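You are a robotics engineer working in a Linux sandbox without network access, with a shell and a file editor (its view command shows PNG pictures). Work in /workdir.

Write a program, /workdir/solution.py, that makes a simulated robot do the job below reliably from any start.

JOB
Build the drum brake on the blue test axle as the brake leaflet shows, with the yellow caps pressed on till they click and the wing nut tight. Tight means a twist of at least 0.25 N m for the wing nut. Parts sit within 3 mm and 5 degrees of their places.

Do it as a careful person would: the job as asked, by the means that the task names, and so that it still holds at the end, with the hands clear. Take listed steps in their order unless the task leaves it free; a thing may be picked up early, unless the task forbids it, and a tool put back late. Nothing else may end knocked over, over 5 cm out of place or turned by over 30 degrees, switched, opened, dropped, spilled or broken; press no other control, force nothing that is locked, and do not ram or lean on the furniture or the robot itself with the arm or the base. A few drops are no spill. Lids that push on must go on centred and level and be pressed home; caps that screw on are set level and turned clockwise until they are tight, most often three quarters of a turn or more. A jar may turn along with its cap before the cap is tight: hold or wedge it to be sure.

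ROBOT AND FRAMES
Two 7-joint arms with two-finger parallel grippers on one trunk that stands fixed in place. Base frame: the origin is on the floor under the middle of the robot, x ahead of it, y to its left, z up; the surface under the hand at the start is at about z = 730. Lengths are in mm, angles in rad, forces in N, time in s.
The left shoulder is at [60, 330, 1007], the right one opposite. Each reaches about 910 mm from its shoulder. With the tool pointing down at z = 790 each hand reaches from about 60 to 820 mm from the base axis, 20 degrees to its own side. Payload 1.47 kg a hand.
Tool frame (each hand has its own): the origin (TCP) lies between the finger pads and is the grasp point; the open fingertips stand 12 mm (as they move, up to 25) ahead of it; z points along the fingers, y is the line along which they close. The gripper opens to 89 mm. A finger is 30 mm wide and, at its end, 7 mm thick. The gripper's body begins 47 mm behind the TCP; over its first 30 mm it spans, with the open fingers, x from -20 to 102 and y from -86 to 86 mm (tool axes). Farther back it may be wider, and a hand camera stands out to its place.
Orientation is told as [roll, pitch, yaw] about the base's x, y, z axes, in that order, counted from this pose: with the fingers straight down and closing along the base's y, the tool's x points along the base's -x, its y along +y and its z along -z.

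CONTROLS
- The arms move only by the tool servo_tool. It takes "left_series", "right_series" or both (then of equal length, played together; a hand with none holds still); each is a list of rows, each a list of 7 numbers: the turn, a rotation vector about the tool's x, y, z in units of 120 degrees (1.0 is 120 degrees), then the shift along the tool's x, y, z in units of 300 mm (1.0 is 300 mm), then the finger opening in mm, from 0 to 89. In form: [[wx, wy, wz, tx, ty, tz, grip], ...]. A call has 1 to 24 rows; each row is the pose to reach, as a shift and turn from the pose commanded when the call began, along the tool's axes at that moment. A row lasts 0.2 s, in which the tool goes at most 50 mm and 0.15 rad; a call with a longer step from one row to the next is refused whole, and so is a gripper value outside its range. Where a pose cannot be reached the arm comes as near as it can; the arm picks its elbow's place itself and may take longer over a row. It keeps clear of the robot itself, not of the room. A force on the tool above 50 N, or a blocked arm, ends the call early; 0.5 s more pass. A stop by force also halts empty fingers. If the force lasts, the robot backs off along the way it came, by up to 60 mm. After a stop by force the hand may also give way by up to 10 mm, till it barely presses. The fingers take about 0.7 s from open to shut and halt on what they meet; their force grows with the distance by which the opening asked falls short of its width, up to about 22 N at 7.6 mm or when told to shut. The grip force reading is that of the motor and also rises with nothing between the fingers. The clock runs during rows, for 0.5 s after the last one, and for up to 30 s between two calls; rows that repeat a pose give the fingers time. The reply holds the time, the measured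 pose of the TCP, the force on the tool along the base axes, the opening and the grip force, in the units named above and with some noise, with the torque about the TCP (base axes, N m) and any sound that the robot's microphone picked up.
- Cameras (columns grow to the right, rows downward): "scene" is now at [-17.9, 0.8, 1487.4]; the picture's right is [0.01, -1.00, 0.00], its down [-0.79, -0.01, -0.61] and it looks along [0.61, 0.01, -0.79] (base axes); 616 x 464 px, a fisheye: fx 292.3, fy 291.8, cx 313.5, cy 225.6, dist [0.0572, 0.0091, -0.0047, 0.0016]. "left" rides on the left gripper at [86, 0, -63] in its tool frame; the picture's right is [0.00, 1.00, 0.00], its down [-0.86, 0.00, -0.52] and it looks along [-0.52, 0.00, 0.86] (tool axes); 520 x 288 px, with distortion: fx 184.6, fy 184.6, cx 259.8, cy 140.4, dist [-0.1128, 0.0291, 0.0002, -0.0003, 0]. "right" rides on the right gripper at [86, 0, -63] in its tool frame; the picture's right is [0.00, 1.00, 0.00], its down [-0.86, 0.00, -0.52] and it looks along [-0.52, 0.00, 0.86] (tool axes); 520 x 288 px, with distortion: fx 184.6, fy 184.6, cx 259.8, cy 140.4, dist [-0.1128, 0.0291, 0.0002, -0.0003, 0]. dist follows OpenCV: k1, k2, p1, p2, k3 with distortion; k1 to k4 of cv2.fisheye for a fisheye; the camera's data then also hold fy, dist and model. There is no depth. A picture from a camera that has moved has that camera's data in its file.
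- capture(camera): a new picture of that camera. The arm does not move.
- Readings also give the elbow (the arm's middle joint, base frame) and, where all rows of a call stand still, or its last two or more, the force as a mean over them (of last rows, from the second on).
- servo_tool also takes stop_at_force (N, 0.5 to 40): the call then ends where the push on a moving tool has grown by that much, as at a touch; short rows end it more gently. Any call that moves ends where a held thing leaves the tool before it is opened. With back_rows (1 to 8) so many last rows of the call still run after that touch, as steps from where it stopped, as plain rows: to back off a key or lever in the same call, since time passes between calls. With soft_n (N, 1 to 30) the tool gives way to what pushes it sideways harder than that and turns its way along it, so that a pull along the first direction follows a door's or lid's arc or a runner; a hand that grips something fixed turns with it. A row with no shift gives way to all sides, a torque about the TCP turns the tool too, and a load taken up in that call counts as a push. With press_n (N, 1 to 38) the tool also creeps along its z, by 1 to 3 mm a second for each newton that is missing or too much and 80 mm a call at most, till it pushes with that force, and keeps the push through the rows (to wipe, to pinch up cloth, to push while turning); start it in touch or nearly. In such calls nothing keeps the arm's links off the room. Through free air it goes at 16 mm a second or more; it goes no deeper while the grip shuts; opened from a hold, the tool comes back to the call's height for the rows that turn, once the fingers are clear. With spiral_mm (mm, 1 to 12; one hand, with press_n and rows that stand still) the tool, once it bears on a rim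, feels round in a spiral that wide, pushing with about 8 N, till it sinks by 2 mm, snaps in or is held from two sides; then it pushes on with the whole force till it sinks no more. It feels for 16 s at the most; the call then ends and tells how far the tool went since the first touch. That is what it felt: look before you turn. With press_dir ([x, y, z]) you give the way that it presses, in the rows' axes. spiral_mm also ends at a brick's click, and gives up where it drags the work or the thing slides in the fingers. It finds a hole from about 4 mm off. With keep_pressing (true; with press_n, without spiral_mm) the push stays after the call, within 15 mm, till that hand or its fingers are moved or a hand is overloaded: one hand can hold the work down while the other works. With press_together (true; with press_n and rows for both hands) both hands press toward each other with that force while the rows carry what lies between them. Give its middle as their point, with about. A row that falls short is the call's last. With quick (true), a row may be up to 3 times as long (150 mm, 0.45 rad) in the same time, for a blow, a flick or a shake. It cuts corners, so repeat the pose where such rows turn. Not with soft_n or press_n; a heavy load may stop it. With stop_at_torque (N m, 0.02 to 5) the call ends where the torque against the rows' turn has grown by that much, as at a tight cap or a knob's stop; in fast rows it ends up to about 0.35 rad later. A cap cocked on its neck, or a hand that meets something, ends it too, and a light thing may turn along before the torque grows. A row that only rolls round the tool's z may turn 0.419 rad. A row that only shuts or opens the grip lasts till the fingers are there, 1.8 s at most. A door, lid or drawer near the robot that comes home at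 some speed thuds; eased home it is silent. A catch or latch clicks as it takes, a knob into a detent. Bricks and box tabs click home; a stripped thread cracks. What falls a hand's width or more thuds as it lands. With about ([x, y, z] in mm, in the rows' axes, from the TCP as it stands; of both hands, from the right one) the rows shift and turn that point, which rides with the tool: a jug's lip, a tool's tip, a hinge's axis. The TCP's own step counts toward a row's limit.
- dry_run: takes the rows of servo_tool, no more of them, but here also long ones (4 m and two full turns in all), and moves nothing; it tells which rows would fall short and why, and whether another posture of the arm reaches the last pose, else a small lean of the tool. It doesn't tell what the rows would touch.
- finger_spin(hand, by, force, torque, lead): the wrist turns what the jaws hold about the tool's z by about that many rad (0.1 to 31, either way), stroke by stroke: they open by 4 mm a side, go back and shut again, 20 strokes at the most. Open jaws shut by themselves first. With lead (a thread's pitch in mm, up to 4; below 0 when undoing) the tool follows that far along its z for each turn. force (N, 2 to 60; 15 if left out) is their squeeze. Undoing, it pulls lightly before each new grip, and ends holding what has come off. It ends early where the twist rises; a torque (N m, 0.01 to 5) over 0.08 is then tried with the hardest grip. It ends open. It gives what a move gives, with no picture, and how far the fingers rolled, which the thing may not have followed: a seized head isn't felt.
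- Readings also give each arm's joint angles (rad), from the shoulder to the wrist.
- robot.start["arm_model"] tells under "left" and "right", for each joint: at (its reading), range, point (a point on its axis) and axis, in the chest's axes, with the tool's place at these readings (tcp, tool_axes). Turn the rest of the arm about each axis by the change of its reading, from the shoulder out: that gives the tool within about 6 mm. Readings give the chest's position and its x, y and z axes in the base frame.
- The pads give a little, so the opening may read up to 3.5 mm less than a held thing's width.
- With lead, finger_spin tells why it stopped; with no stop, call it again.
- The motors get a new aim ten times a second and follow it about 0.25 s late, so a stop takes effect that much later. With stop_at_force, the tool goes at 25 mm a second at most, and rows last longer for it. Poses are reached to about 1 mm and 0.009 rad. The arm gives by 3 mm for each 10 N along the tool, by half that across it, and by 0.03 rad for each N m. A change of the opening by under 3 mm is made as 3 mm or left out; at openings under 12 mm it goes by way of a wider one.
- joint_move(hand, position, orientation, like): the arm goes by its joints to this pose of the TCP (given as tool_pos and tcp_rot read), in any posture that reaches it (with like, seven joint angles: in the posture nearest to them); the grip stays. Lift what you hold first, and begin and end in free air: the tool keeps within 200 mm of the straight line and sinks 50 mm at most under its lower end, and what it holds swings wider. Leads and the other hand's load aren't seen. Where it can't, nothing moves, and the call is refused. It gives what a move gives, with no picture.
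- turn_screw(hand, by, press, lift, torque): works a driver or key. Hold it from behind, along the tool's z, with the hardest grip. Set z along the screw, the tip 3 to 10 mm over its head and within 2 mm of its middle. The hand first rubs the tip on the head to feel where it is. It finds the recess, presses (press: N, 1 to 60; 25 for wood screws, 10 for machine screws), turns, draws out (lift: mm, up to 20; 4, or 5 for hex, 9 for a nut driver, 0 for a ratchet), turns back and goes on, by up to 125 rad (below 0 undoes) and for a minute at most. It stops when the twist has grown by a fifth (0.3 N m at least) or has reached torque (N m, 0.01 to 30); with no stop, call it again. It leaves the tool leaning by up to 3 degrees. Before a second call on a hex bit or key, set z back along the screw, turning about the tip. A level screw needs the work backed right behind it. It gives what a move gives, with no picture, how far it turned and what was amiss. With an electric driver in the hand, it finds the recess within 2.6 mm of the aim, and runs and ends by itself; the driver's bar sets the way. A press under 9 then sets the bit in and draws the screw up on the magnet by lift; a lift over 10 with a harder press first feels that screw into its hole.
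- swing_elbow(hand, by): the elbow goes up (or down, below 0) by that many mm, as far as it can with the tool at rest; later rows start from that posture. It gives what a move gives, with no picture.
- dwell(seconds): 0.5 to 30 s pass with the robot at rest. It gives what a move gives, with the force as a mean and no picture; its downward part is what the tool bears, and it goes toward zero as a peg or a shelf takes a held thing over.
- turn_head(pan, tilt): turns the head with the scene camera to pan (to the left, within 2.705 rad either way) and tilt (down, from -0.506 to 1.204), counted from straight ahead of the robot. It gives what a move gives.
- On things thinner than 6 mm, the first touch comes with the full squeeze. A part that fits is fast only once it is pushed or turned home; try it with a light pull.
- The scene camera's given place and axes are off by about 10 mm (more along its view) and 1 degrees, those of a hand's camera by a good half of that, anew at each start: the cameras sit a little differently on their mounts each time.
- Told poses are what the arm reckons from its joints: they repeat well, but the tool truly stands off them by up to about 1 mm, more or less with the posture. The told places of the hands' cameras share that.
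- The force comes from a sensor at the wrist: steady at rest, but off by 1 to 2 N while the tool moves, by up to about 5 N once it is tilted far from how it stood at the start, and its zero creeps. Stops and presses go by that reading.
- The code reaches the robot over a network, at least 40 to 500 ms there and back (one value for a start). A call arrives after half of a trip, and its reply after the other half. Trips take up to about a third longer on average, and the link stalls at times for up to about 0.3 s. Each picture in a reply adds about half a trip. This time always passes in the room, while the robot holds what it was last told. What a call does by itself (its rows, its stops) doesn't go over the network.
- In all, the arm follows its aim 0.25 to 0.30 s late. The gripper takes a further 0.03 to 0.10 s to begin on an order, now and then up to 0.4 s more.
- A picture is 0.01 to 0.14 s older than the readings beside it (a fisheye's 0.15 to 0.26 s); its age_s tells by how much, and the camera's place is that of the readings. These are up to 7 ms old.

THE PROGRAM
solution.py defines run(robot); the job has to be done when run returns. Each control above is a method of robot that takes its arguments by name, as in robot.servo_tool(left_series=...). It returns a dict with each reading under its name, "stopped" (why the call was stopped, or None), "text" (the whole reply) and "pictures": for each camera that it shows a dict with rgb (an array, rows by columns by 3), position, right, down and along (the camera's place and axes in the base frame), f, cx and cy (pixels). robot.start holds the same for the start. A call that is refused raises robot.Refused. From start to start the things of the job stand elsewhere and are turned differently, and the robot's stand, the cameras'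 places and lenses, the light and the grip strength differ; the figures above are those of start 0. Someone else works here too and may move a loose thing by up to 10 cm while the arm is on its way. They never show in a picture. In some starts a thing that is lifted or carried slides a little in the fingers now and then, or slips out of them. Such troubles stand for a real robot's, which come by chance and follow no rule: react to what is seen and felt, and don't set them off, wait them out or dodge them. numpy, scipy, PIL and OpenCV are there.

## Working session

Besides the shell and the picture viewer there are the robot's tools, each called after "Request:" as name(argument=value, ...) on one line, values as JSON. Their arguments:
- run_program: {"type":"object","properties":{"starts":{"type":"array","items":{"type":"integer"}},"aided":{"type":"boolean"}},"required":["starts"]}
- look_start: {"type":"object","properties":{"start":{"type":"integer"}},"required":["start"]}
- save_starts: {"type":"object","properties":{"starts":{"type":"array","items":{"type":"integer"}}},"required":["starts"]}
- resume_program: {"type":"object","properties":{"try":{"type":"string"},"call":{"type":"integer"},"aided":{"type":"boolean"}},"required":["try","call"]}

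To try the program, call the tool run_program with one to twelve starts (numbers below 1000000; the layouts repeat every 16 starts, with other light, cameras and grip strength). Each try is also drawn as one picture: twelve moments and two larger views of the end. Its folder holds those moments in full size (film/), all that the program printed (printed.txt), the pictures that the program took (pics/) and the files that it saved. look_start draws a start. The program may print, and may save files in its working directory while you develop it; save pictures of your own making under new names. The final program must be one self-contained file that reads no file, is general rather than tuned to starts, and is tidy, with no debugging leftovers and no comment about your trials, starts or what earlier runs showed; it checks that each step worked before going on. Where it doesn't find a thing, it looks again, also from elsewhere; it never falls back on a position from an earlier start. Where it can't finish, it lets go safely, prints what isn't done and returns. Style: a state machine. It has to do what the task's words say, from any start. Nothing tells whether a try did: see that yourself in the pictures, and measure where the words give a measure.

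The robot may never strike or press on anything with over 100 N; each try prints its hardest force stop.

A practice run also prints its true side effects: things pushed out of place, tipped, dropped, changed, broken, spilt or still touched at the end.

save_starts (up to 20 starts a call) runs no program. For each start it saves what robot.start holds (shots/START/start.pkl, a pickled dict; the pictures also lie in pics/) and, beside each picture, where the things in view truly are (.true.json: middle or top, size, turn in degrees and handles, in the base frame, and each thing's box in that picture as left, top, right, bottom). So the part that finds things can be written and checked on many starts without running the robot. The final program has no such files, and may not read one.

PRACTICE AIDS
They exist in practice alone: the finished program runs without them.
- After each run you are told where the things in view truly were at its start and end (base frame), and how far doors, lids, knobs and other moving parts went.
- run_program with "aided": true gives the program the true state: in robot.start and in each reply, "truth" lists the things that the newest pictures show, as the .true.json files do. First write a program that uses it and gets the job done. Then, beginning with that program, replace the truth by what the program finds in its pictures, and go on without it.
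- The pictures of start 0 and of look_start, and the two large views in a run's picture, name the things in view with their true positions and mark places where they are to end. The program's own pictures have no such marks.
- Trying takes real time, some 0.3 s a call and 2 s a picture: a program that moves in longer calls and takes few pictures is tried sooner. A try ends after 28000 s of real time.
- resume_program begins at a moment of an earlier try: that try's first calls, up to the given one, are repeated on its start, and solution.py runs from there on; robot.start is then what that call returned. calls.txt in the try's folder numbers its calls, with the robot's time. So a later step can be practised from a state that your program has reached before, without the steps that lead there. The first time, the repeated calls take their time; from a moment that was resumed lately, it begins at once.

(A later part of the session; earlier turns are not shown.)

```bash
cd /workdir/dev && sed -n 420,800p p70_job.py
```

```text
    def measure_shoe(self, shoe, views, most=7):
        """Finds how far a fitted shoe stands swung out, up to so many degrees."""
        side, others = SHOES[shoe.name], self.things(shoe)
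        home = self.fitted('plate').T @ pose(5 * UP)
        T = max((swung(home, side, angle) for angle in np.radians(np.arange(-1.5, most, 0.75))),
                key=lambda T: edge_match(shoe.shape, T, views, others)[0])
        shoe.T = fit(shoe.shape, T, views, [0.1, 0.1, 0.02, 1e-4, 1e-4, 0.01], others, (1.5, 1.2, 1.2), T @ pose(anchor(side)))

    def close_shoes(self):
        """Pinches the toes of the shoes against the cam, so that their posts stand as far apart as a spring's eyes."""
        plate = self.fitted('plate')
        tool = self.handiest([plate.T @ pose([0, -54, 14 + fingertip(76)], rz(yaw) @ DOWN) for yaw in (PI / 2, -PI / 2)])
        hand = self.hand
        hand.opening = WIDE
        hand.go(hand.clear_of(tool, self.obstacles(), 15), self.obstacles())
        hand.settle(hand.aim)
        self.tries['shoes'] += 1
        if hand.lower(tool[2, 3], 4.5, 6):
            raise Snag('the fingers met something')
        hand.set_fingers(75.2)
        print('check pinch', hand.width, hand.push)
        hand.set_fingers(WIDE)
        hand.move(hand.clear_of(hand.aim, self.obstacles(), 15), 20.0)
        return self.choose

    def pick(self):
        hand, part, plan = self.use(self.plan.hand), self.part, self.plan
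        hand.opening = WIDE
        views = hand.sight(part.T @ plan.grasp.tool, part.middle, 125 + 0.6 * part.shape.radius, self.obstacles(),
                           None if plan.goal is None else 0.6)
        others, give = self.things(part), 1e-4 if abs(part.T[2, 2]) > 0.9999 else 0.03
        T = fit(part.shape, part.T, views, [2, 2, 0.15, give, give, 0.04], others,
                (4, 3, 2, 1.5, 1.2, 1.2))
        if edge_match(part.shape, T, views, others)[0] < 0.4 or part.kind.apart(T, part.T) > 6:
            return self.choose
        part.T = self.origin = T
        tool, hand.opening = T @ plan.grasp.tool, plan.opening
        hand.go(hand.clear_of(tool, self.obstacles(), 15), self.obstacles())
        hand.settle(hand.aim, within=1.5)
        if hand.lower(tool[2, 3] + 6, 4.5, 6):
            raise Snag('the fingers met something')
        hand.settle(shifted(tool, 6 * UP))
        skim = rise(tool, finger_boxes(plan.opening), self.obstacles(part)) > -2 and part.name in ('link', 'washer')
        if hand.lower(tool[2, 3] - 1.5 * skim, 1.5, 4) and hand.at[2, 3] > tool[2, 3] + 1.2:
            raise Snag('the fingers met something')
        grasp = inv(hand.at) @ T
        hand.grip(plan.grasp.width)
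        if not -3.8 < hand.width - plan.grasp.width < 2.5:
            raise Snag(f'the fingers stopped at {hand.width} mm')
        if part.name in ('cam', 'link', *SHOES):
            grasp = pose(apply(grasp, plan.grasp.centre), plan.grasp.tool[:3, :3].T) @ pose(-plan.grasp.centre)
        hand.load, hand.load_width = part, hand.width
        hand.grasp = shifted(grasp, [0, -apply(grasp, plan.grasp.centre)[1], 0])
        part.T, part.fast = None, False
        self.stuck.clear()
        self.crowding.discard(part)
        if plan.goal is None and np.linalg.norm(T[:2, 3] - self.seat[:2, 3]) < 3:
            if part.name == 'nut' and T[2, 3] < TABLE + AXLE_TOP - 4:
                return self.fasten
            offset = untwist(inv(self.seat @ plan.twin) @ T)
            if part.name in ('cam', 'drum') and (np.abs(offset) < [3, 3, 2.5, 0.06, 0.06, 0.7]).all():
                return self.turn_in_place
        return self.extract

    def extract(self):
        """Gently lifts a part off the brake, or draws it out from under the plate."""
        hand, part = self.hand, self.hand.load
        points = apply(self.origin, part.shape.points)
        if self.under_plate(points).any():
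            out = unit((points.mean(0) - self.axle[:3, 3]) * [1, 1, 0])
            low = points[points[:, 2] < TABLE + 29] if self.done else points[:0]
            way = next(way for way in range(0, 400, 4) if not self.under_plate(low + way * out).any())
            if way:
                hand.move_by(2 * UP)
                hand.move_by(way * out + 2 * UP, 4.0, stop_at_force=12)
            if hand.move(hand.clear_of(hand.aim, self.obstacles(), 3), 4.0, stop_at_force=14):
                raise Snag('the part is caught')
            self.shaken |= points[:, 2].max() > TABLE + 34
        return self.insert if self.plan.goal is None else self.set_down

    def way_round(self, goal):
        """Corners of a way that keeps a small part from passing over the open brake more than it must."""
        hand, centre = self.hand, self.axle[:2, 3]
        if len(self.done) < 4 or hand.load.shape.radius > 30:
            return []
        radius = 82 + hand.load.shape.radius
        ends = apply(hand.at @ hand.grasp, hand.load.shape.middle)[:2] - centre, goal[:2] - centre
        first, last = map(heading, ends)
        spans = np.linalg.norm(ends, axis=1)
        if spans.max() < radius:
            return []
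        if spans[0] < 12:
            first = last = self.way_in(last)
        if spans[1] < 12:
            last = self.way_in(first)
        sweep, tangents = wrap(last - first), np.arccos(radius / np.maximum(spans, radius))
        angles = [first] * int(spans[0] < radius) + [first + np.sign(sweep) * a for a in np.arange(tangents[0], abs(sweep) - tangents[1], 0.4)]
        return [centre + radius * rz(a)[:2, 0] for a in angles + [last] * int(spans[1] < radius)]

    def way_in(self, bearing):
        """The bearing nearest to this one on which to pass between the rim and the axle: along a spoke, once the drum is on."""
        drum = self.fitted('drum')
        return bearing + wrap(heading(drum.T[:, 1]) - bearing, rad(72)) if drum else bearing

    def carry(self, T):
        """Brings the held part to above a pose; gives the tool's pose for it."""
        hand, obstacles = self.hand, self.obstacles()
        hand.go(hand.clear_of(T @ inv(hand.grasp), obstacles, 12), obstacles, self.way_round(apply(T, hand.load.shape.middle)))
        self.review_grasp()
        return T @ inv(hand.grasp)

    def review_grasp(self):
        """Looks whether the held part has slid or turned in the fingers, and takes that into account."""
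        hand = self.hand
        kind, views, others = hand.load.kind, [hand.look()], self.things()
        held = hand.at @ hand.grasp
        frame = pose(apply(held, self.plan.grasp.centre), hand.at[:3, :3])
        spin = 0.1 if kind.name in ('plate', 'drum', *SHOES) else 0.01
        down = -hand.at[2, :3] * [1, 0, 1]
        moves = [np.r_[slide * down, 0, pitch, 0] for slide, pitch in ((0, 0), (4, 0), (8, 0), (0, 0.2), (0, -0.2))]
        moves += [np.r_[0, 0, 0, 0, 0, a] for a in (-0.3, -0.15, 0.15, 0.3) if kind.name in ('plate', 'drum')]
        spread = np.r_[0.3 + 2 * np.abs(down), 0.01, 0.1, spin]
        fits = [fit(kind.shape, start @ inv(frame) @ held, views, spread, others, (4, 3, 2, 1.5, 1.2, 1.2), start)
                for move in moves for start in [frame @ twist(move)]]
        matches = np.array([edge_match(kind.shape, T, views, others) for T in fits])
        best = (matches[:, 0] * matches[:, 1] / (matches[:, 1] + 20) + 0.08 * (np.arange(len(fits)) == 0)).argmax()
        change = untwist(inv(frame) @ fits[best] @ inv(held) @ frame)
        print('check held', kind.name, np.round(edge_match(kind.shape, held, views, others), 2), best, matches[:, 0], change.round(3))
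        change[:3] = down * (change[:3] @ down)
        if np.linalg.norm(change[:3]) < 2.2 and abs(change[4]) * kind.shape.radius < 2.2 or matches[best].prod() < 40:
            change[:5] = 0
        hand.grasp = inv(hand.at) @ frame @ twist(change) @ inv(frame) @ held

    def let_go(self, opening):
        hand, part = self.hand, self.hand.load
        part.T, hand.load = hand.at @ hand.grasp, None
        hand.set_fingers(opening)
        hand.move_by(-hand.aim[:3, 2] * (40 if lean(hand.aim) > 0.5 else 4), 4.0)
        hand.move(hand.clear_of(hand.aim, self.obstacles(), 15), 20.0)

    def put(self, goal, fall, opening):
        hand = self.hand
        tool = self.carry(goal)
        hand.settle(pose([*tool[:2, 3], hand.aim[2, 3]], tool[:3, :3]), within=1.5)
        if hand.lower(tool[2, 3] + fall + 4, 4.0, 5) or hand.lower(tool[2, 3] + fall - 2.5, 1.0, 3.5):
            hand.move_by(0.6 * UP)
        self.let_go(opening)

    def set_down(self):
        self.put(self.plan.goal, self.plan.fall, self.plan.release)
        return self.inspect if self.part.name == self.step.name and not self.clearing else self.choose

    def insert(self):
        """Takes the held part to its seat; a shoe goes on swung out a little, clear of the cam."""
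        hand, step, plan, part = self.hand, self.step, self.plan, self.part
        seat, side = self.seat @ plan.twin, SHOES.get(part.name)
        entry = swung(seat, side, 0.025) if side else seat
        self.carry(entry)
        if not step.catches:
            return self.drop_on
        self.approach(entry, step.catches[0])
        self.thread(entry @ inv(hand.grasp), step.catches[0])
        if part.name == 'nut':
            return self.fasten
        if part.name == 'cap':
            return self.press
        tool = seat @ inv(hand.grasp)
        for catch in step.catches[1:]:
            if not (self.slide(tool[2, 3] + catch + 2.5, 4.0) and self.slide(tool[2, 3] + catch - 4, 1.0)):
                raise Snag('the part sticks')
        if side:
            hand.move(hand.aim @ inv(entry @ inv(hand.grasp)) @ tool, 1.0, rest=1)
        if not self.slide(tool[2, 3] + plan.fall + 2.5, 4.0) and hand.at[2, 3] > tool[2, 3] + min(12, step.catches[-1] - 4):
            raise Snag('the part sticks')
        if hand.lower(tool[2, 3] + (plan.fall if plan.fall > 0.5 else -1.5), 1.0, 5):
            hand.move_by(0.7 * UP)
        self.let_go(plan.release)
        part.T = seat
        return self.inspect

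    def drop_on(self):
        """Lets the spring go right over its posts, and pushes it down with the fingertips."""
        hand, seat = self.hand, self.seat @ self.plan.twin
        tool = seat @ inv(hand.grasp)
        hand.settle(shifted(tool, (self.plan.fall + 4) * UP))
        hand.settle(shifted(tool, (self.plan.fall + 0.3) * UP), within=0.45)
        self.let_go(self.plan.release)
        self.part.T = seat
        inward = unit((self.axle[:3, 3] - seat[:3, 3]) * [1, 1, 0])
        self.tamp(pose(seat[:3, 3] + 7 * inward + 4.7 * UP, hand.aim[:3, :3]), 36.0)
        return self.inspect

    def seat_shoe(self):
        """Pushes a shoe that is cocked on its anchor pin down by the boss."""
        seat = self.seat_of(self.step)
        boss = seat @ pose(anchor(SHOES[self.part.name]) + 21.7 * UP)
        self.tamp(self.handiest([boss @ pose(R=rz(yaw) @ DOWN) for yaw in (0, PI)]), 13.0)
        self.part.T = seat
        return self.inspect

    def handiest(self, tools):
        """Of some poses of the tool, the one that an arm takes most easily; that arm is put to use."""
        hand, tool = max(((hand, tool) for hand in self.hands for tool in tools),
                         key=lambda choice: min(40, choice[0].slack(choice[1])) + 10 * (choice[0] is self.hand))
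        self.use(hand)
        return tool

    def tamp(self, tips, opening):
        """Pushes down with the fingertips as far as a pose."""
        hand, tool = self.hand, shifted(tips, fingertip(opening) * UP)
        hand.opening = opening
        if np.linalg.norm(hand.aim[:2, 3] - tool[:2, 3]) > 15 or not np.allclose(hand.aim[:3, :3], tool[:3, :3], atol=0.05):
            hand.go(hand.clear_of(tool, self.obstacles(), 15), self.obstacles())
        hand.settle(shifted(tool, 14 * UP), within=1.0)
        for force in (4, 10):
            if not hand.lower(tool[2, 3] - 2, 1.3, force) or hand.at[2, 3] < tool[2, 3] + 2:
                break
        print('check tamp', hand.at[2, 3] - tool[2, 3], hand.push)
        hand.move(hand.clear_of(hand.aim, self.obstacles(), 15), 15.0)

    def approach(self, entry, catch):
        """Lowers the held part to just above its pin; an early touch tells how far it has slid down in the fingers."""
        hand = self.hand
        tool = entry @ inv(hand.grasp)
        top = tool[2, 3] + catch
        hand.settle(pose([*tool[:2, 3], hand.aim[2, 3]], tool[:3, :3]), within=1.0)
        if hand.lower(top + 12, 4.5, 6):
            raise Snag('the part met something')
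        if hand.lower(top + 2.5, 1.4, 3.5):
            hand.grasp = inv(hand.at) @ shifted(hand.at @ hand.grasp, UP * (top - hand.at[2, 3]))
            hand.move_by(3 * UP)

    def thread(self, tool, catch):
        """Gets the held part onto its pin, feeling round for it if it lands on top."""
        hand, top = self.hand, tool[2, 3] + catch
        for offset in PROBES if self.part.name in SHOES else PROBES[:3]:
            hand.settle(shifted(tool, offset + (catch + 2.5) * UP))
            if hand.lower(top - 4.5, 0.9, 3.5) and hand.at[2, 3] > top - 2 and self.part.name not in SHOES:
                hand.bear_down(8, 3, spiral_mm=4)
            if hand.at[2, 3] < top - 2:
                return
            hand.move_by(3 * UP)
        raise Snag('the part does not go on')

    def slide(self, z, step):
        """Lowers the part along its pin, giving way to what pushes it sideways; tells whether it got down."""
        hand = self.hand
        for _ in range(4):
            if not hand.lower(z, step, 7) or hand.at[2, 3] < z + 0.7:
                return True
            hand.move_by(2 * UP + np.clip(0.2 * hand.push * [1, 1, 0], -0.8, 0.8))
        return False

    def turn_in_place(self):
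        """Turns a part that is on its pin to face the right way."""
        hand, seat = self.hand, self.seat @ self.plan.twin
        spin = heading((seat[:3, :3] @ self.origin[:3, :3].T)[:, 0])
        pivot = pose(self.origin[:3, 3])
        hand.move(pivot @ pose(UP, rz(spin)) @ inv(pivot) @ hand.aim, 2.0, rest=2)
        self.let_go(self.plan.release)
        self.part.T = seat
        return self.inspect

    def press(self):
        """Presses the cap on till it clicks, or holds against a light pull."""
        hand, part = self.hand, self.part
        hand.heard, centred = '', hand.at
        for force in (16, 22, 28):
            hand.bear_down(force, 12)
            if hand.heard:
                break
        hand.move(pose([*centred[:2, 3], hand.at[2, 3] + 1.5], centred[:3, :3]), rest=1)
        part.fast = bool(hand.heard) or hand.move_by(5 * UP, 0.7, stop_at_force=3)
        self.let_go(self.plan.release)
        part.T, part.fast = self.seat, part.fast or bool(hand.heard)
        return self.inspect

    def fasten(self):
        """Runs the wing nut down in half turns till it is tight."""
        hand, part = self.hand, self.part
        start, lowest = hand.at, (self.seat @ self.plan.twin @ inv(hand.grasp))[2, 3]
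        part.T, hand.load = start @ hand.grasp, None

        def at(angle, turned):
            return shifted(start @ pose(R=rz(angle)), UP * max(lowest - start[2, 3], -PITCH * turned / (2 * PI)))

        def advance(to, step, **options):
            way = np.linspace(0, to - angle, math.ceil((to - angle) / step) + 1)[1:]
            stopped = hand.play([at(angle + a, turned + a) for a in way] + [at(to, turned + to - angle)], **options)
            moved = wrap(heading((inv(at(angle, turned)) @ hand.aim)[:, 0]) - PI / 2) + PI / 2
            return stopped, angle + moved, turned + moved

        angle = turned = 0.0
        while not part.fast and turned < 2 * PI * (THREAD / PITCH + 4):
            if angle > PI - 0.05:
                hand.set_fingers(60)
                hand.play([at(angle - PI * k / 9, turned) for k in range(1, 10)])
                angle -= PI
                hand.settle(at(angle, turned))
                hand.grip(23)
                if not 18 < hand.width < 30:
                    raise Snag('the nut is not between the fingers')
            stiff, angle, turned = advance(PI, rad(15), stop_at_torque=0.13)
            for _ in range(13 * stiff):
                before = hand.wrench[2]
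                _, angle, turned = advance(angle + rad(5), rad(2.6))
                part.fast = min(before + 0.15, hand.wrench[2]) > 0.45
                if part.fast:
                    print(f'wing nut tightened to {hand.wrench[2]:.2f} N m')
                    break
        part.T = hand.at @ pose(R=rz(-rad(27))) @ hand.grasp
        hand.set_fingers(60)
        hand.move(hand.clear_of(hand.aim, self.obstacles(), 20), 20.0)
        return self.inspect

    def check(self):
        """Books a part that was seen to sit in its place, and goes on to the next step."""
        part = self.part
        print(f'check {part.name}', untwist(inv(self.seat_of(self.step)) @ part.T).round(2))
        part.T = self.seat_of(self.step)
        self.done.append(part)
        print(f'{part.name} fitted')
        self.tries.clear()
        self.failed.clear()
        for hand in self.hands:
            hand.refused.clear()
        return self.choose

    def lose(self):
        hand = self.hand
        print(f'the {hand.load.name} slipped out')
        self.hints.insert(0, hand.at[:3, 3])
        self.shaken |= self.from_axle(hand.at[:3, 3]) < 160
        hand.load = None
        hand.move_by(UP * max(10, TABLE + 150 - hand.aim[2, 3]), 20.0)
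        return self.search

    def recover(self):
        """Backs off after a snag, and puts down what the hand holds."""
        hand = self.hand
        if not self.again('snag', 12) or self.ground is None:
            return self.give_up
        self.failed += filter(None, [self.plan])
        self.shaken |= self.from_axle(hand.at[:3, 3]) < 100 and hand.at[2, 3] < TABLE + 130
        if hand.load:
            hand.move(hand.clear_of(hand.aim, self.obstacles(), 9), 8.0)
            self.put(self.resting_place(), 0, self.plan.opening)
        else:
            hand.set_fingers(min(WIDE, max(hand.opening, hand.width + 8)))
            hand.move(hand.clear_of(shifted(hand.aim, 10 * UP), self.obstacles(), 15), 15.0)
        self.park(hand)
        return self.choose

    def resting_place(self):
        """Where to put the held part down, lying the way it lay before."""
        hand, part = self.hand, self.hand.load
        boxes, obstacles = grown(hand.boxes(), 4), self.obstacles()
        for _, spot in self.free_spots(part, hand.at[:3, 3]):
            for yaw in (0, 0.8, -0.8, 1.6, -1.6, PI):
                R = rz(yaw) @ self.origin[:3, :3]
                goal = pose(spot + part.kind.depth(R) * UP - R @ part.shape.middle, R)
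                tool = goal @ inv(hand.grasp)
                if hand.slack(tool) > 10 and rise(tool, boxes, obstacles, TABLE - 99) <= 0:
                    return goal
        return self.origin

    def give_up(self):
        print('not done:', ', '.join(step.name for step in STEPS[len(self.done):]))
        if self.hand and self.hand.load:
            self.hand.lower(TABLE + 20, 4.0, 4)
            self.let_go(self.plan.opening)
        return self.finish

    def finish(self):
        for hand in self.hands:
            self.park(hand)


def run(robot):
    Job(robot).run()
```

```bash
cd /workdir/dev && cat p60_plan.py && cat p20_parts.py
```

```text
# ---------------------------------------------------------------------------
# Choosing a grasp that works both where a part lies and where it is to go.
# ---------------------------------------------------------------------------

Grasp = namedtuple('Grasp', 'tool centre width plain cost')
Plan = namedtuple('Plan', 'cost hand grasp opening twin goal fall release')
MOST_LEAN = rad(69)


@cache
def grasps(kind):
    """All ways to hold a kind of part; tool is the tool's pose in the part's frame."""
    found = []
    for number, (centre, axis, width) in enumerate(kind.grips):
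        for y in np.outer((1, -1), axis):
            z = unit(y * y[2] - UP) if abs(y[2]) < 0.99 else np.array([1.0, 0, 0])
            for pitch in np.radians(np.arange(0, 360, 11.25)):
                R = np.column_stack([np.cross(y, z), y, z]) @ ry(pitch)
                found += [Grasp(pose(centre - R @ [offset, 0, fingertip(width) - bite], R), np.array(centre, float), width,
                                number == 0 and offset == 0, 0.06 * abs(offset) + 0.25 * rank + 0.3 * (number and kind.spins in (1, 2) and kind.name != 'plate'))
                          for offset in (0, -6, 6, -11, 11) for rank, bite in enumerate(kind.bites)]
    return found


def hold_of(shape, grasp):
    """How far inside the rims of both pads a grasp has the part; 0 if the fingers cannot shut on it."""
    local, boxes = apply(inv(grasp.tool), shape.points), finger_boxes(grasp.width + 1.5)
    if ((local[:, None] > boxes[:, 0]) & (local[:, None] < boxes[:, 1])).all(2).any():
        return 0.0
    inside = np.minimum(fingertip(grasp.width) - local[:, 2], 15 - np.abs(local[:, 0]))
    return min(inside[np.abs(side * local[:, 1] - grasp.width / 2) < 3].max(initial=0) for side in (-1, 1))


def hand_boxes(width, opening, margin):
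    """The room that the hand takes up while its fingers go from one width to the other."""
    fingers = [finger_boxes(gap) + [[-spare, -spare, 0], [spare, spare, 0.2]]
               for gap in np.linspace(width, opening, 3) for spare in [min(margin, (gap - width) / 2 + 0.8)]]
    return np.vstack(fingers + [grown(BODY_BOXES, margin)])


def lean(T):
    return math.acos(np.clip(-T[2, 2], -1, 1))


class Planner:
    """Plans for one part, among the points of all other things."""

    def __init__(self, part, hands, obstacles, failed):
        self.part, self.kind, self.hands, self.obstacles, self.failed = part, part.kind, hands, obstacles, failed
        self.own = apply(part.T, part.shape.points)
        self.tall = obstacles[obstacles[:, 2] > TABLE + 20][::7]

    def strain(self, hand, T):
        """What a pose costs the arm, or None."""
        slack = min(hand.slack(T), hand.slack(shifted(T, 45 * UP)))
        if slack <= 0 or lean(T) > MOST_LEAN or lean(T) > 0.6 and hand.forearm_meets(T, self.tall):
            return None
        return lean(T) + 0.015 * max(0, 40 - slack)

    def opening(self, grasp):
        """How wide the fingers can come down round the part and what that costs, or None."""
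        tool, hold = self.part.T @ grasp.tool, hold_of(self.kind.shape, grasp)
        if hold < 1.4:
            return None
        for spare, margin, cost in ((14, 4, 0), (9, 2, 0.4), (6, 0.8, 1.0), (4, 0, 2.0)):
            opening = min(WIDE, grasp.width + spare)
            if (rise(tool, hand_boxes(opening, opening, 0), self.own) <= 0
                    and rise(tool, hand_boxes(grasp.width, opening, margin), self.obstacles) <= 0):
                return opening, cost + 0.3 * max(0, 4.5 - hold)
        return None

    def picks(self, worth):
        """The grasps that an arm can take where the part lies, the cheapest first; worth adds to their cost."""
        choices = []
        for grasp in grasps(self.kind):
            tool = self.part.T @ grasp.tool
            if lean(tool) < MOST_LEAN and abs(tool[2, 1]) < 0.6:
                lowest = tool[2, 3] + fingertip(grasp.width) * tool[2, 2] - 15 * abs(tool[2, 0])
                extra = worth(grasp) if lowest > TABLE else None
                for hand, bias in self.hands if extra is not None else ():
                    strain = self.strain(hand, tool)
                    if strain is not None:
                        doubt = sum(0.4 * np.allclose(plan.grasp.tool[:3, :3], grasp.tool[:3, :3], atol=0.1) + 0.15
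                                    for plan in self.failed if plan.hand is hand)
                        choices.append((grasp.cost + strain + extra + bias + doubt + abs(tool[2, 1]), hand, grasp))
        for cost, hand, grasp in sorted(choices, key=lambda choice: choice[0])[:1500]:
            room = self.opening(grasp)
            if room:
                yield cost + room[1], hand, grasp, room[0]

    def best(self, worth, finish):
        plans = []
        for number, (cost, hand, grasp, opening) in enumerate(self.picks(worth)):
            plans += [Plan(cost + extra, hand, grasp, opening, *rest) for extra, *rest in finish(hand, grasp)]
            if number > 120 or plans and number > 24:
                break
        return min(plans, key=lambda plan: plan.cost, default=None)

    def to_seat(self, step, seat):
        """A plan that takes the part straight to its seat, or None."""
        kind = self.kind
        twins = [kind.about_middle(R) for R in ([rz(rad(a)) for a in range(0, 360, 15)] if step.name == 'nut' else kind.twins)]

        def worth(grasp):
            least = min(lean(pose(R=flip) @ grasp.tool) for flip in kind.flips)
            return 2 * least if least <= step.lean and (grasp.plain or step.lean > 0.01) else None

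        def finish(hand, grasp):
            wrist, choices = hand.wrist_turn(self.part.T @ grasp.tool), []
            for twin in twins:
                tool = seat @ twin @ grasp.tool
                strain, turned = self.strain(hand, tool), hand.wrist_turn(tool)
                if strain is not None and lean(tool) <= step.lean + 0.01:
                    if step.name != 'nut':
                        choices.append((strain + 0.12 * abs(turned - wrist), twin, tool))
                    elif abs(turned - rad(272)) < rad(20) and all(hand.slack(tool @ pose(R=rz(a))) > 0 for a in (1.5, 3, 4)):
                        choices.append((strain + abs(turned - rad(272)), twin, tool))
            for cost, twin, tool in sorted(choices, key=lambda choice: choice[0])[:8]:
                for spare, margin, extra in ((10, 2, 0), (6, 0.8, 0.4)):
                    release = min(WIDE, grasp.width + spare)
                    fall = max(0, rise(tool, hand_boxes(grasp.width, release, margin), self.obstacles))
                    if fall <= step.fall:
                        yield cost + extra + 0.15 * fall, twin, None, fall, release

        return self.best(worth, finish)

    def follow_up(self, goal):
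        """What it will cost to take a lying part from the side of its top, as the hand must to stand it up."""
        tools = [pose(apply(goal, self.kind.shape.middle) + 20 * UP, rz(heading(goal[:3, :3] @ flip[:, 2])) @ ry(rad(58)) @ DOWN)
                 for flip in self.kind.flips]
        strains = [(self.strain(hand, tool), tool) for tool in tools for hand, _ in self.hands]
        return min((strain - 1 for strain, tool in strains
                    if strain is not None and rise(tool, grown(BODY_BOXES, 8), self.tall, TABLE - 99) <= 0), default=2.5)

    def to_table(self, spots):
        """A plan that sets the part down on a free spot, to end as nearly upright as the arm can manage, or None."""
        kind, R = self.kind, self.part.T[:3, :3]
        targets = []
        for down in {tuple(np.round(twin @ -rest[2], 2) + 0.0) for rest in kind.rests for twin in kind.twins}:
            down = unit(np.array(down))
            awry = min(math.acos(np.clip(-(flip @ down)[2], -1, 1)) for flip in kind.flips)
            for short in np.arange(0, kind.topple * (awry < 0.1) + 0.01, 0.2):
                for side in np.arange(0, 2 * PI, PI / 8) if short else [0]:
                    up = -resting(down).T @ rz(side) @ rx(short) @ -UP
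                    turned = resting(-R @ up) @ R
                    swing = math.acos(np.clip(up @ R[2], -1, 1))
                    if swing < 2 * MOST_LEAN:
                        targets.append((3 * awry + 1.8 * short + 0.3 * swing, turned, kind.depth(turned), awry > 0.7))
        costs, turns, depths, lying = map(np.array, zip(*targets))

        @cache
        def corners(width):
            return box_corners(hand_boxes(width, min(WIDE, width + 10), 0)).reshape(-1, 3)

        def options(grasp):
            """For each target, its cost and how far the part has to fall at the end."""
            leans = np.arccos(np.clip(-turns[:, 2] @ grasp.tool[:3, 2], -1, 1))
            lowest = (turns[:, 2] @ (apply(grasp.tool, corners(grasp.width)) - kind.shape.middle).T).min(1)
            falls = np.maximum(0, 0.3 - lowest - depths)
            return np.where((leans < MOST_LEAN) & (falls < 1.5 + 12 * kind.topple), costs + 0.2 * falls + leans, np.inf), falls

        def worth(grasp):
            least = options(grasp)[0].min()
            return least if np.isfinite(least) else None

        def finish(hand, grasp):
            wrist, (prices, falls), choices = hand.wrist_turn(self.part.T @ grasp.tool), options(grasp), []
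            for k in prices.argsort()[:2]:
                for extra, spot in spots if np.isfinite(prices[k]) else ():
                    for yaw in np.radians(np.arange(0, 360, 30)):
                        goal = pose(spot + depths[k] * UP - rz(yaw) @ turns[k] @ kind.shape.middle, rz(yaw) @ turns[k])
                        tool = shifted(goal @ grasp.tool, falls[k] * UP)
                        strain = self.strain(hand, tool)
                        if strain is not None:
                            strain += 0.15 * abs(hand.wrist_turn(tool) - wrist) + (lying[k] and self.follow_up(goal))
                            choices.append((prices[k] - prices.min() + extra + strain, goal, falls[k]))
            release = min(WIDE, grasp.width + 10)
            boxes = hand_boxes(grasp.width, release, 5)
            for cost, goal, fall in sorted(choices, key=lambda choice: choice[0])[:25]:
                if rise(goal @ grasp.tool, boxes, self.obstacles, TABLE - 99) <= fall:
                    yield cost, np.eye(4), goal, fall, release
                    return

        return self.best(worth, finish)


# ---------------------------------------------------------------------------
# The things of the job.  The axle's frame has its origin at the foot of the
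# axle, x toward the torque pin and y toward the anchor pins.
# ---------------------------------------------------------------------------

TABLE = 730.0
AXLE_TOP = 108.0
TORQUE_PIN = (78.0, 0.0, 0.0)
BUSH = (0.0, -42.0, 0.0)


def anchor(side):
    return np.array([13.0 * side, 42.0, 0.0])


def shoe_shape(side, lining):
    def arc(a, b):
        return (rad(a), rad(b)) if side > 0 else (rad(180 - b), rad(180 - a))

    toe = np.array([(5.2, -50), (13.9, -48.6), (11.2, -33.2), (5.2, -33.2)]) * [side, 1]
    posts = [solid for y in (-22, 22) for solid in (rod('steel', 4.9, 9.3, 13.6, at=(34 * side, y, 0)),
                                                    pin('steel', 2.3, 13.6, 22, at=(34 * side, y, 0)))]
    return Shape(rod('steel', 9.5, 5, 21.8, 4.45, at=anchor(side)),
                 rod('steel', 48, 6, 9.3, 34, arc=arc(-74, 61)),
                 rod('steel', 50.9, 0, 21.7, 48, arc=arc(-74, 57)),
                 rod(lining, 54.9, 2, 19.7, 50.9, arc=arc(-64, 50)),
                 Slab('steel', toe[::side], 3, 18.8), *posts)


WING = [(11.2, 2), (21, 12), (24.3, 21), (22.4, 25.4), (16.6, 24.8), (9.5, 11)]

SHAPES = {
    'base': Shape(block('blue', -61.1, 91, -56.9, 56.9, 0, 8), rod('blue', 17.7, 8, 29.7),
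                  rod('steel', 5.9, 29.7, AXLE_TOP), rod('blue', 7.9, 8, 29.5, at=TORQUE_PIN),
                  pin('steel', 3.9, 29.5, 46.3, at=TORQUE_PIN),
                  *[rod('steel', 5.8, 8, 11.8, at=(x, y, 0)) for x in (-50, 80) for y in (-46, 46)], step=2.5),
    'board': Shape(block('wood', -112, 112, -88, 88, 0, 10), rod('wood', 15, 10, 34, 7, at=(-73.3, 63.2, 0)),
                   *[solid for x, r in ((-38, 3.5), (-12, 3.5), (-88, 4.9))
                     for solid in (rod('wood', r + 3.2, 10, 18, at=(x, 0, 0)), rod('wood', r, 18, 23, at=(x, 0, 0)))],
                   step=2.5),
    'plate': Shape(Turned('steel', [(6.35, 0), (65.8, 0), (65.8, 7.7), (63.6, 7.7), (63.6, 5), (13.8, 5),
                                    (13.8, 16), (6.35, 16)]),
                   rod('brass', 10.7, 0, 6.6, 6.9, at=BUSH), rod('steel', 9.3, 0, 5.5, 4.4, at=TORQUE_PIN),
                   block('steel', 65, 72, -7.7, 7.7, 0, 5.5),
                   *[solid for side in (-1, 1) for solid in (rod('steel', 7, 5, 10, at=anchor(side)),
                                                             pin('steel', 3.9, 10, 38.4, at=anchor(side)))], step=2.5),
    'cam': Shape(rod('steel', 5.7, 0, 22), rod('steel', 9.7, 22, 23.6), block('steel', -3.8, 3.8, -9.7, 9.7, 23.6, 43.8),
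                 step=1.5),
    'leading shoe': shoe_shape(1, 'brown'),
    'trailing shoe': shoe_shape(-1, 'dark'),
    'spring': Shape(rod('brass', 4.7, -23.7, 23.7, R=ry(PI / 2)),
                    *[rod('brass', 5.5, -0.9, 0.9, 3.2, at=(x, 0, 0)) for x in (-34, 34)], step=1.5),
    'link': Shape(block('dark', -6, 6, -6, 6, 0, 2.7), *[rod('dark', 8.5, 0, 2.7, 4.7, at=(x, 0, 0)) for x in (-13, 13)],
                  step=1.5),
    'cap': Shape(Turned('yellow', [(4.2, 0), (7.3, 0), (7.3, 9.6), (6, 11.3), (4.6, 12), (0, 12), (0, 9), (4.2, 9)]),
                 step=1.2),
    'sleeve': Shape(rod('steel', 10.9, 0, 27.8, 6.5), step=1.5),
    'drum': Shape(rod('red', 62.1, 0, 38.8, 56.8), rod('red', 14.9, 33.3, 51.6, 6.5),
                  *[block('red', 13.5, 57.2, -5.5, 5.5, 33.3, 38.7, R=rz(rad(90 + 72 * k))) for k in range(5)], step=2.5),
    'washer': Shape(rod('brass', 14.8, 0, 2.5, 6.6), step=1.5),
    'nut': Shape(rod('steel', 11.4, 0, 10.9, 6.2), *[Slab('steel', WING, -2, 2, R=rz(a) @ rx(PI / 2)) for a in (0, PI)],
                 step=1.5),
}


def resting(down):
    """The turn that brings a direction of a thing straight down."""
    down = unit(np.array(down, float) + [1e-6, 0, 0])
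    return turn(unit(np.cross(down, -UP)) * math.acos(np.clip(-down[2], -1, 1)))


class Kind:
    """What is known of a kind of part.

    It looks the same after 1/spins of a turn (0: any turn) and, with flips, upside down.  downs are its
    directions that may point down at rest.  A grip is a middle, the line of closing and the width;
    bites tell how far past that middle the fingertips may go, the best first.  Let go within the angle
    topple of upright, it falls onto its foot."""

    def __init__(self, name, spins, flips, downs, grips, bites, topple):
        self.topple = topple
        self.name, self.shape, self.spins, self.grips, self.bites = name, SHAPES[name], spins, grips, bites
        self.tone = np.bincount(self.shape.skin[2]).argmax()
        self.rests = [resting(down) for down in downs]
        self.flips = [np.eye(3), rx(PI)][:1 + flips]
        self.twins = [rz(2 * PI * k / (spins or 24)) @ flip for flip in self.flips for k in range(spins or 24)]

    def about_middle(self, R):
        return pose(self.shape.middle - R @ self.shape.middle, R)

    def apart(self, A, B):
        """How far the points of the part lie apart at two poses, at most, if what looks alike counts as alike."""
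        points = self.shape.creases[0][::7] - self.shape.middle
        shift = apply(A, self.shape.middle) - apply(B, self.shape.middle)
        turns = np.array(self.twins)
        if not self.spins:
            turns = np.array([flip @ rz(heading(M[:2, 0] + M[1::-1, 1] * [1, -1]))
                              for flip in self.flips for M in [(B[:3, :3] @ flip).T @ A[:3, :3]]])
        return float(np.linalg.norm(shift + points @ (A[:3, :3] - B[:3, :3] @ turns).swapaxes(1, 2), axis=2).max(1).min())

    def levelled(self, R):
        """The nearest turn at which the part stands on one of its ends."""
        return resting(R[:, 2] * -np.sign(R[2, 2] + 1e-9)) @ R

    def depth(self, R):
        """How far the part reaches below its middle when turned by R."""
        return float(-((self.shape.points - self.shape.middle) @ R[2]).min())

    def headings(self, rest):
        """The turns about the vertical that make a resting part look different."""
        period = 2 * PI
        if abs(rest[2, 2]) > 0.99:
            period = period / self.spins if self.spins else 0.01
        return [rz(a) @ rest for a in np.linspace(0, period, math.ceil(period * self.shape.radius / 5.5), endpoint=False)]


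def round_grips(z, width, step=15, first=0.0):
    return [((0, 0, z), rz(rad(a))[:, 0], width) for a in np.arange(first, 180, step)]


def shoe_grips(side):
    outward = [np.array([side * math.cos(a), math.sin(a), 0]) for a in np.radians([0, -28, 22, -54, 40])]
    return [*[(50.1 * out + z * UP, out, 9.7) for out in outward for z in (17, 1.2)], ((50 * side, 0, 10.85), (0, 0, 1), 21.7)]


UPRIGHT = (0, 0, -1)
KINDS = {kind.name: kind for kind in (
    Kind('plate', 1, False, [UPRIGHT, (0, -0.27, 0.96)], round_grips(12, 27.6, 45, 22.5), (5, 3), 0.6),
    Kind('cam', 2, False, [UPRIGHT, (0.95, 0, 0.3), (0, 1, 0)],
         [((0, 0, 36), (1, 0, 0), 7.6), ((0, 0, 36), (0, 1, 0), 19.4), ((0, 0, 29), (0, 1, 0), 19.4)], (6, 3), 0),
    *[Kind(name, 1, False, [UPRIGHT, UP, (1, 0, 0), (-1, 0, 0)], shoe_grips(side), (2, 4), 1.2)
      for name, side in (('leading shoe', 1), ('trailing shoe', -1))],
    Kind('spring', 2, True, [UPRIGHT, (0, 0.55, -0.83), (0, -0.55, -0.83)],
         [((0, 0, 0), (1, 0, 0), 79), *[((x, 0, 0), rx(rad(a))[:, 1], 9.4) for x in (0, -14, 14) for a in range(-60, 61, 20)]],
         (3.6,), 0),
    Kind('link', 2, True, [UPRIGHT], [((0, 0, 1.35), (0, 1, 0), 17), ((0, 0, 1.35), (1, 0, 0), 43)], (3.6, 2.3, 1.05), 0.6),
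    Kind('cap', 0, False, [UPRIGHT, (1, 0, 0), UP], round_grips(5.5, 14.6), (3, 1.5), 0.45),
    Kind('sleeve', 0, True, [UPRIGHT, (1, 0, 0)], [grip for z in (13.9, 20, 7.8) for grip in round_grips(z, 21.8, 20)], (2, 5), 0.4),
    Kind('drum', 5, False, [UPRIGHT, UP], round_grips(45, 29.8, 18), (5, 3.5), 0.6),
    Kind('washer', 0, True, [UPRIGHT], round_grips(1.25, 29.6), (3.6, 2.2, 0.95), 0.6),
    Kind('nut', 2, False, [UPRIGHT, (0, 0.84, 0.54), (0, 1, 0), UP],
         [*[((0, 0, 6), rz(rad(a))[:, 1], 22.8) for a in (0, -16, 16)], ((0, 0, 21), (1, 0, 0), 48.6)], (3, 1.5), 0.6))}

# The steps of the leaflet.  seat: where the part goes in the axle's frame; catches: the heights above
# that at which it may catch on a pin; fall: from how high it may be let go; lean: how far the tool may lean.
Step = namedtuple('Step', 'name carrier seat catches fall lean')
STEPS = [Step('plate', 'axle', (0, 0, 30), (78, 16.3), 3, 0.3),
         Step('cam', 'plate', (0, -42, 15), (21.6,), 12, 1.0),
         Step('leading shoe', 'plate', (0, 0, 35), (28.4, 20.8), 4, 0.45),
         Step('trailing shoe', 'plate', (0, 0, 35), (28.4, 20.8), 4, 0.45),
         Step('spring', 'shoes', (0, -22, 50), (), 12, 0.01),
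         Step('spring', 'shoes', (0, 22, 50), (), 12, 0.01),
         Step('link', 'plate', (0, 42, 57), (11.4,), 6, 0.25),
         Step('cap', 'plate', (13, 42, 60), (8.4,), 0, 0.45),
         Step('cap', 'plate', (-13, 42, 60), (8.4,), 0, 0.45),
         Step('sleeve', 'axle', (0, 0, 46), (62,), 25, 0.45),
         Step('drum', 'axle', (0, 0, 40), (34.7, 17), 4, 0.3),
         Step('washer', 'axle', (0, 0, 92), (16,), 8, 0.45),
         Step('nut', 'axle', (0, 0, 94.5), (13.5,), 0, 0.01)]
THREAD, PITCH = 10.5, 1.8
```

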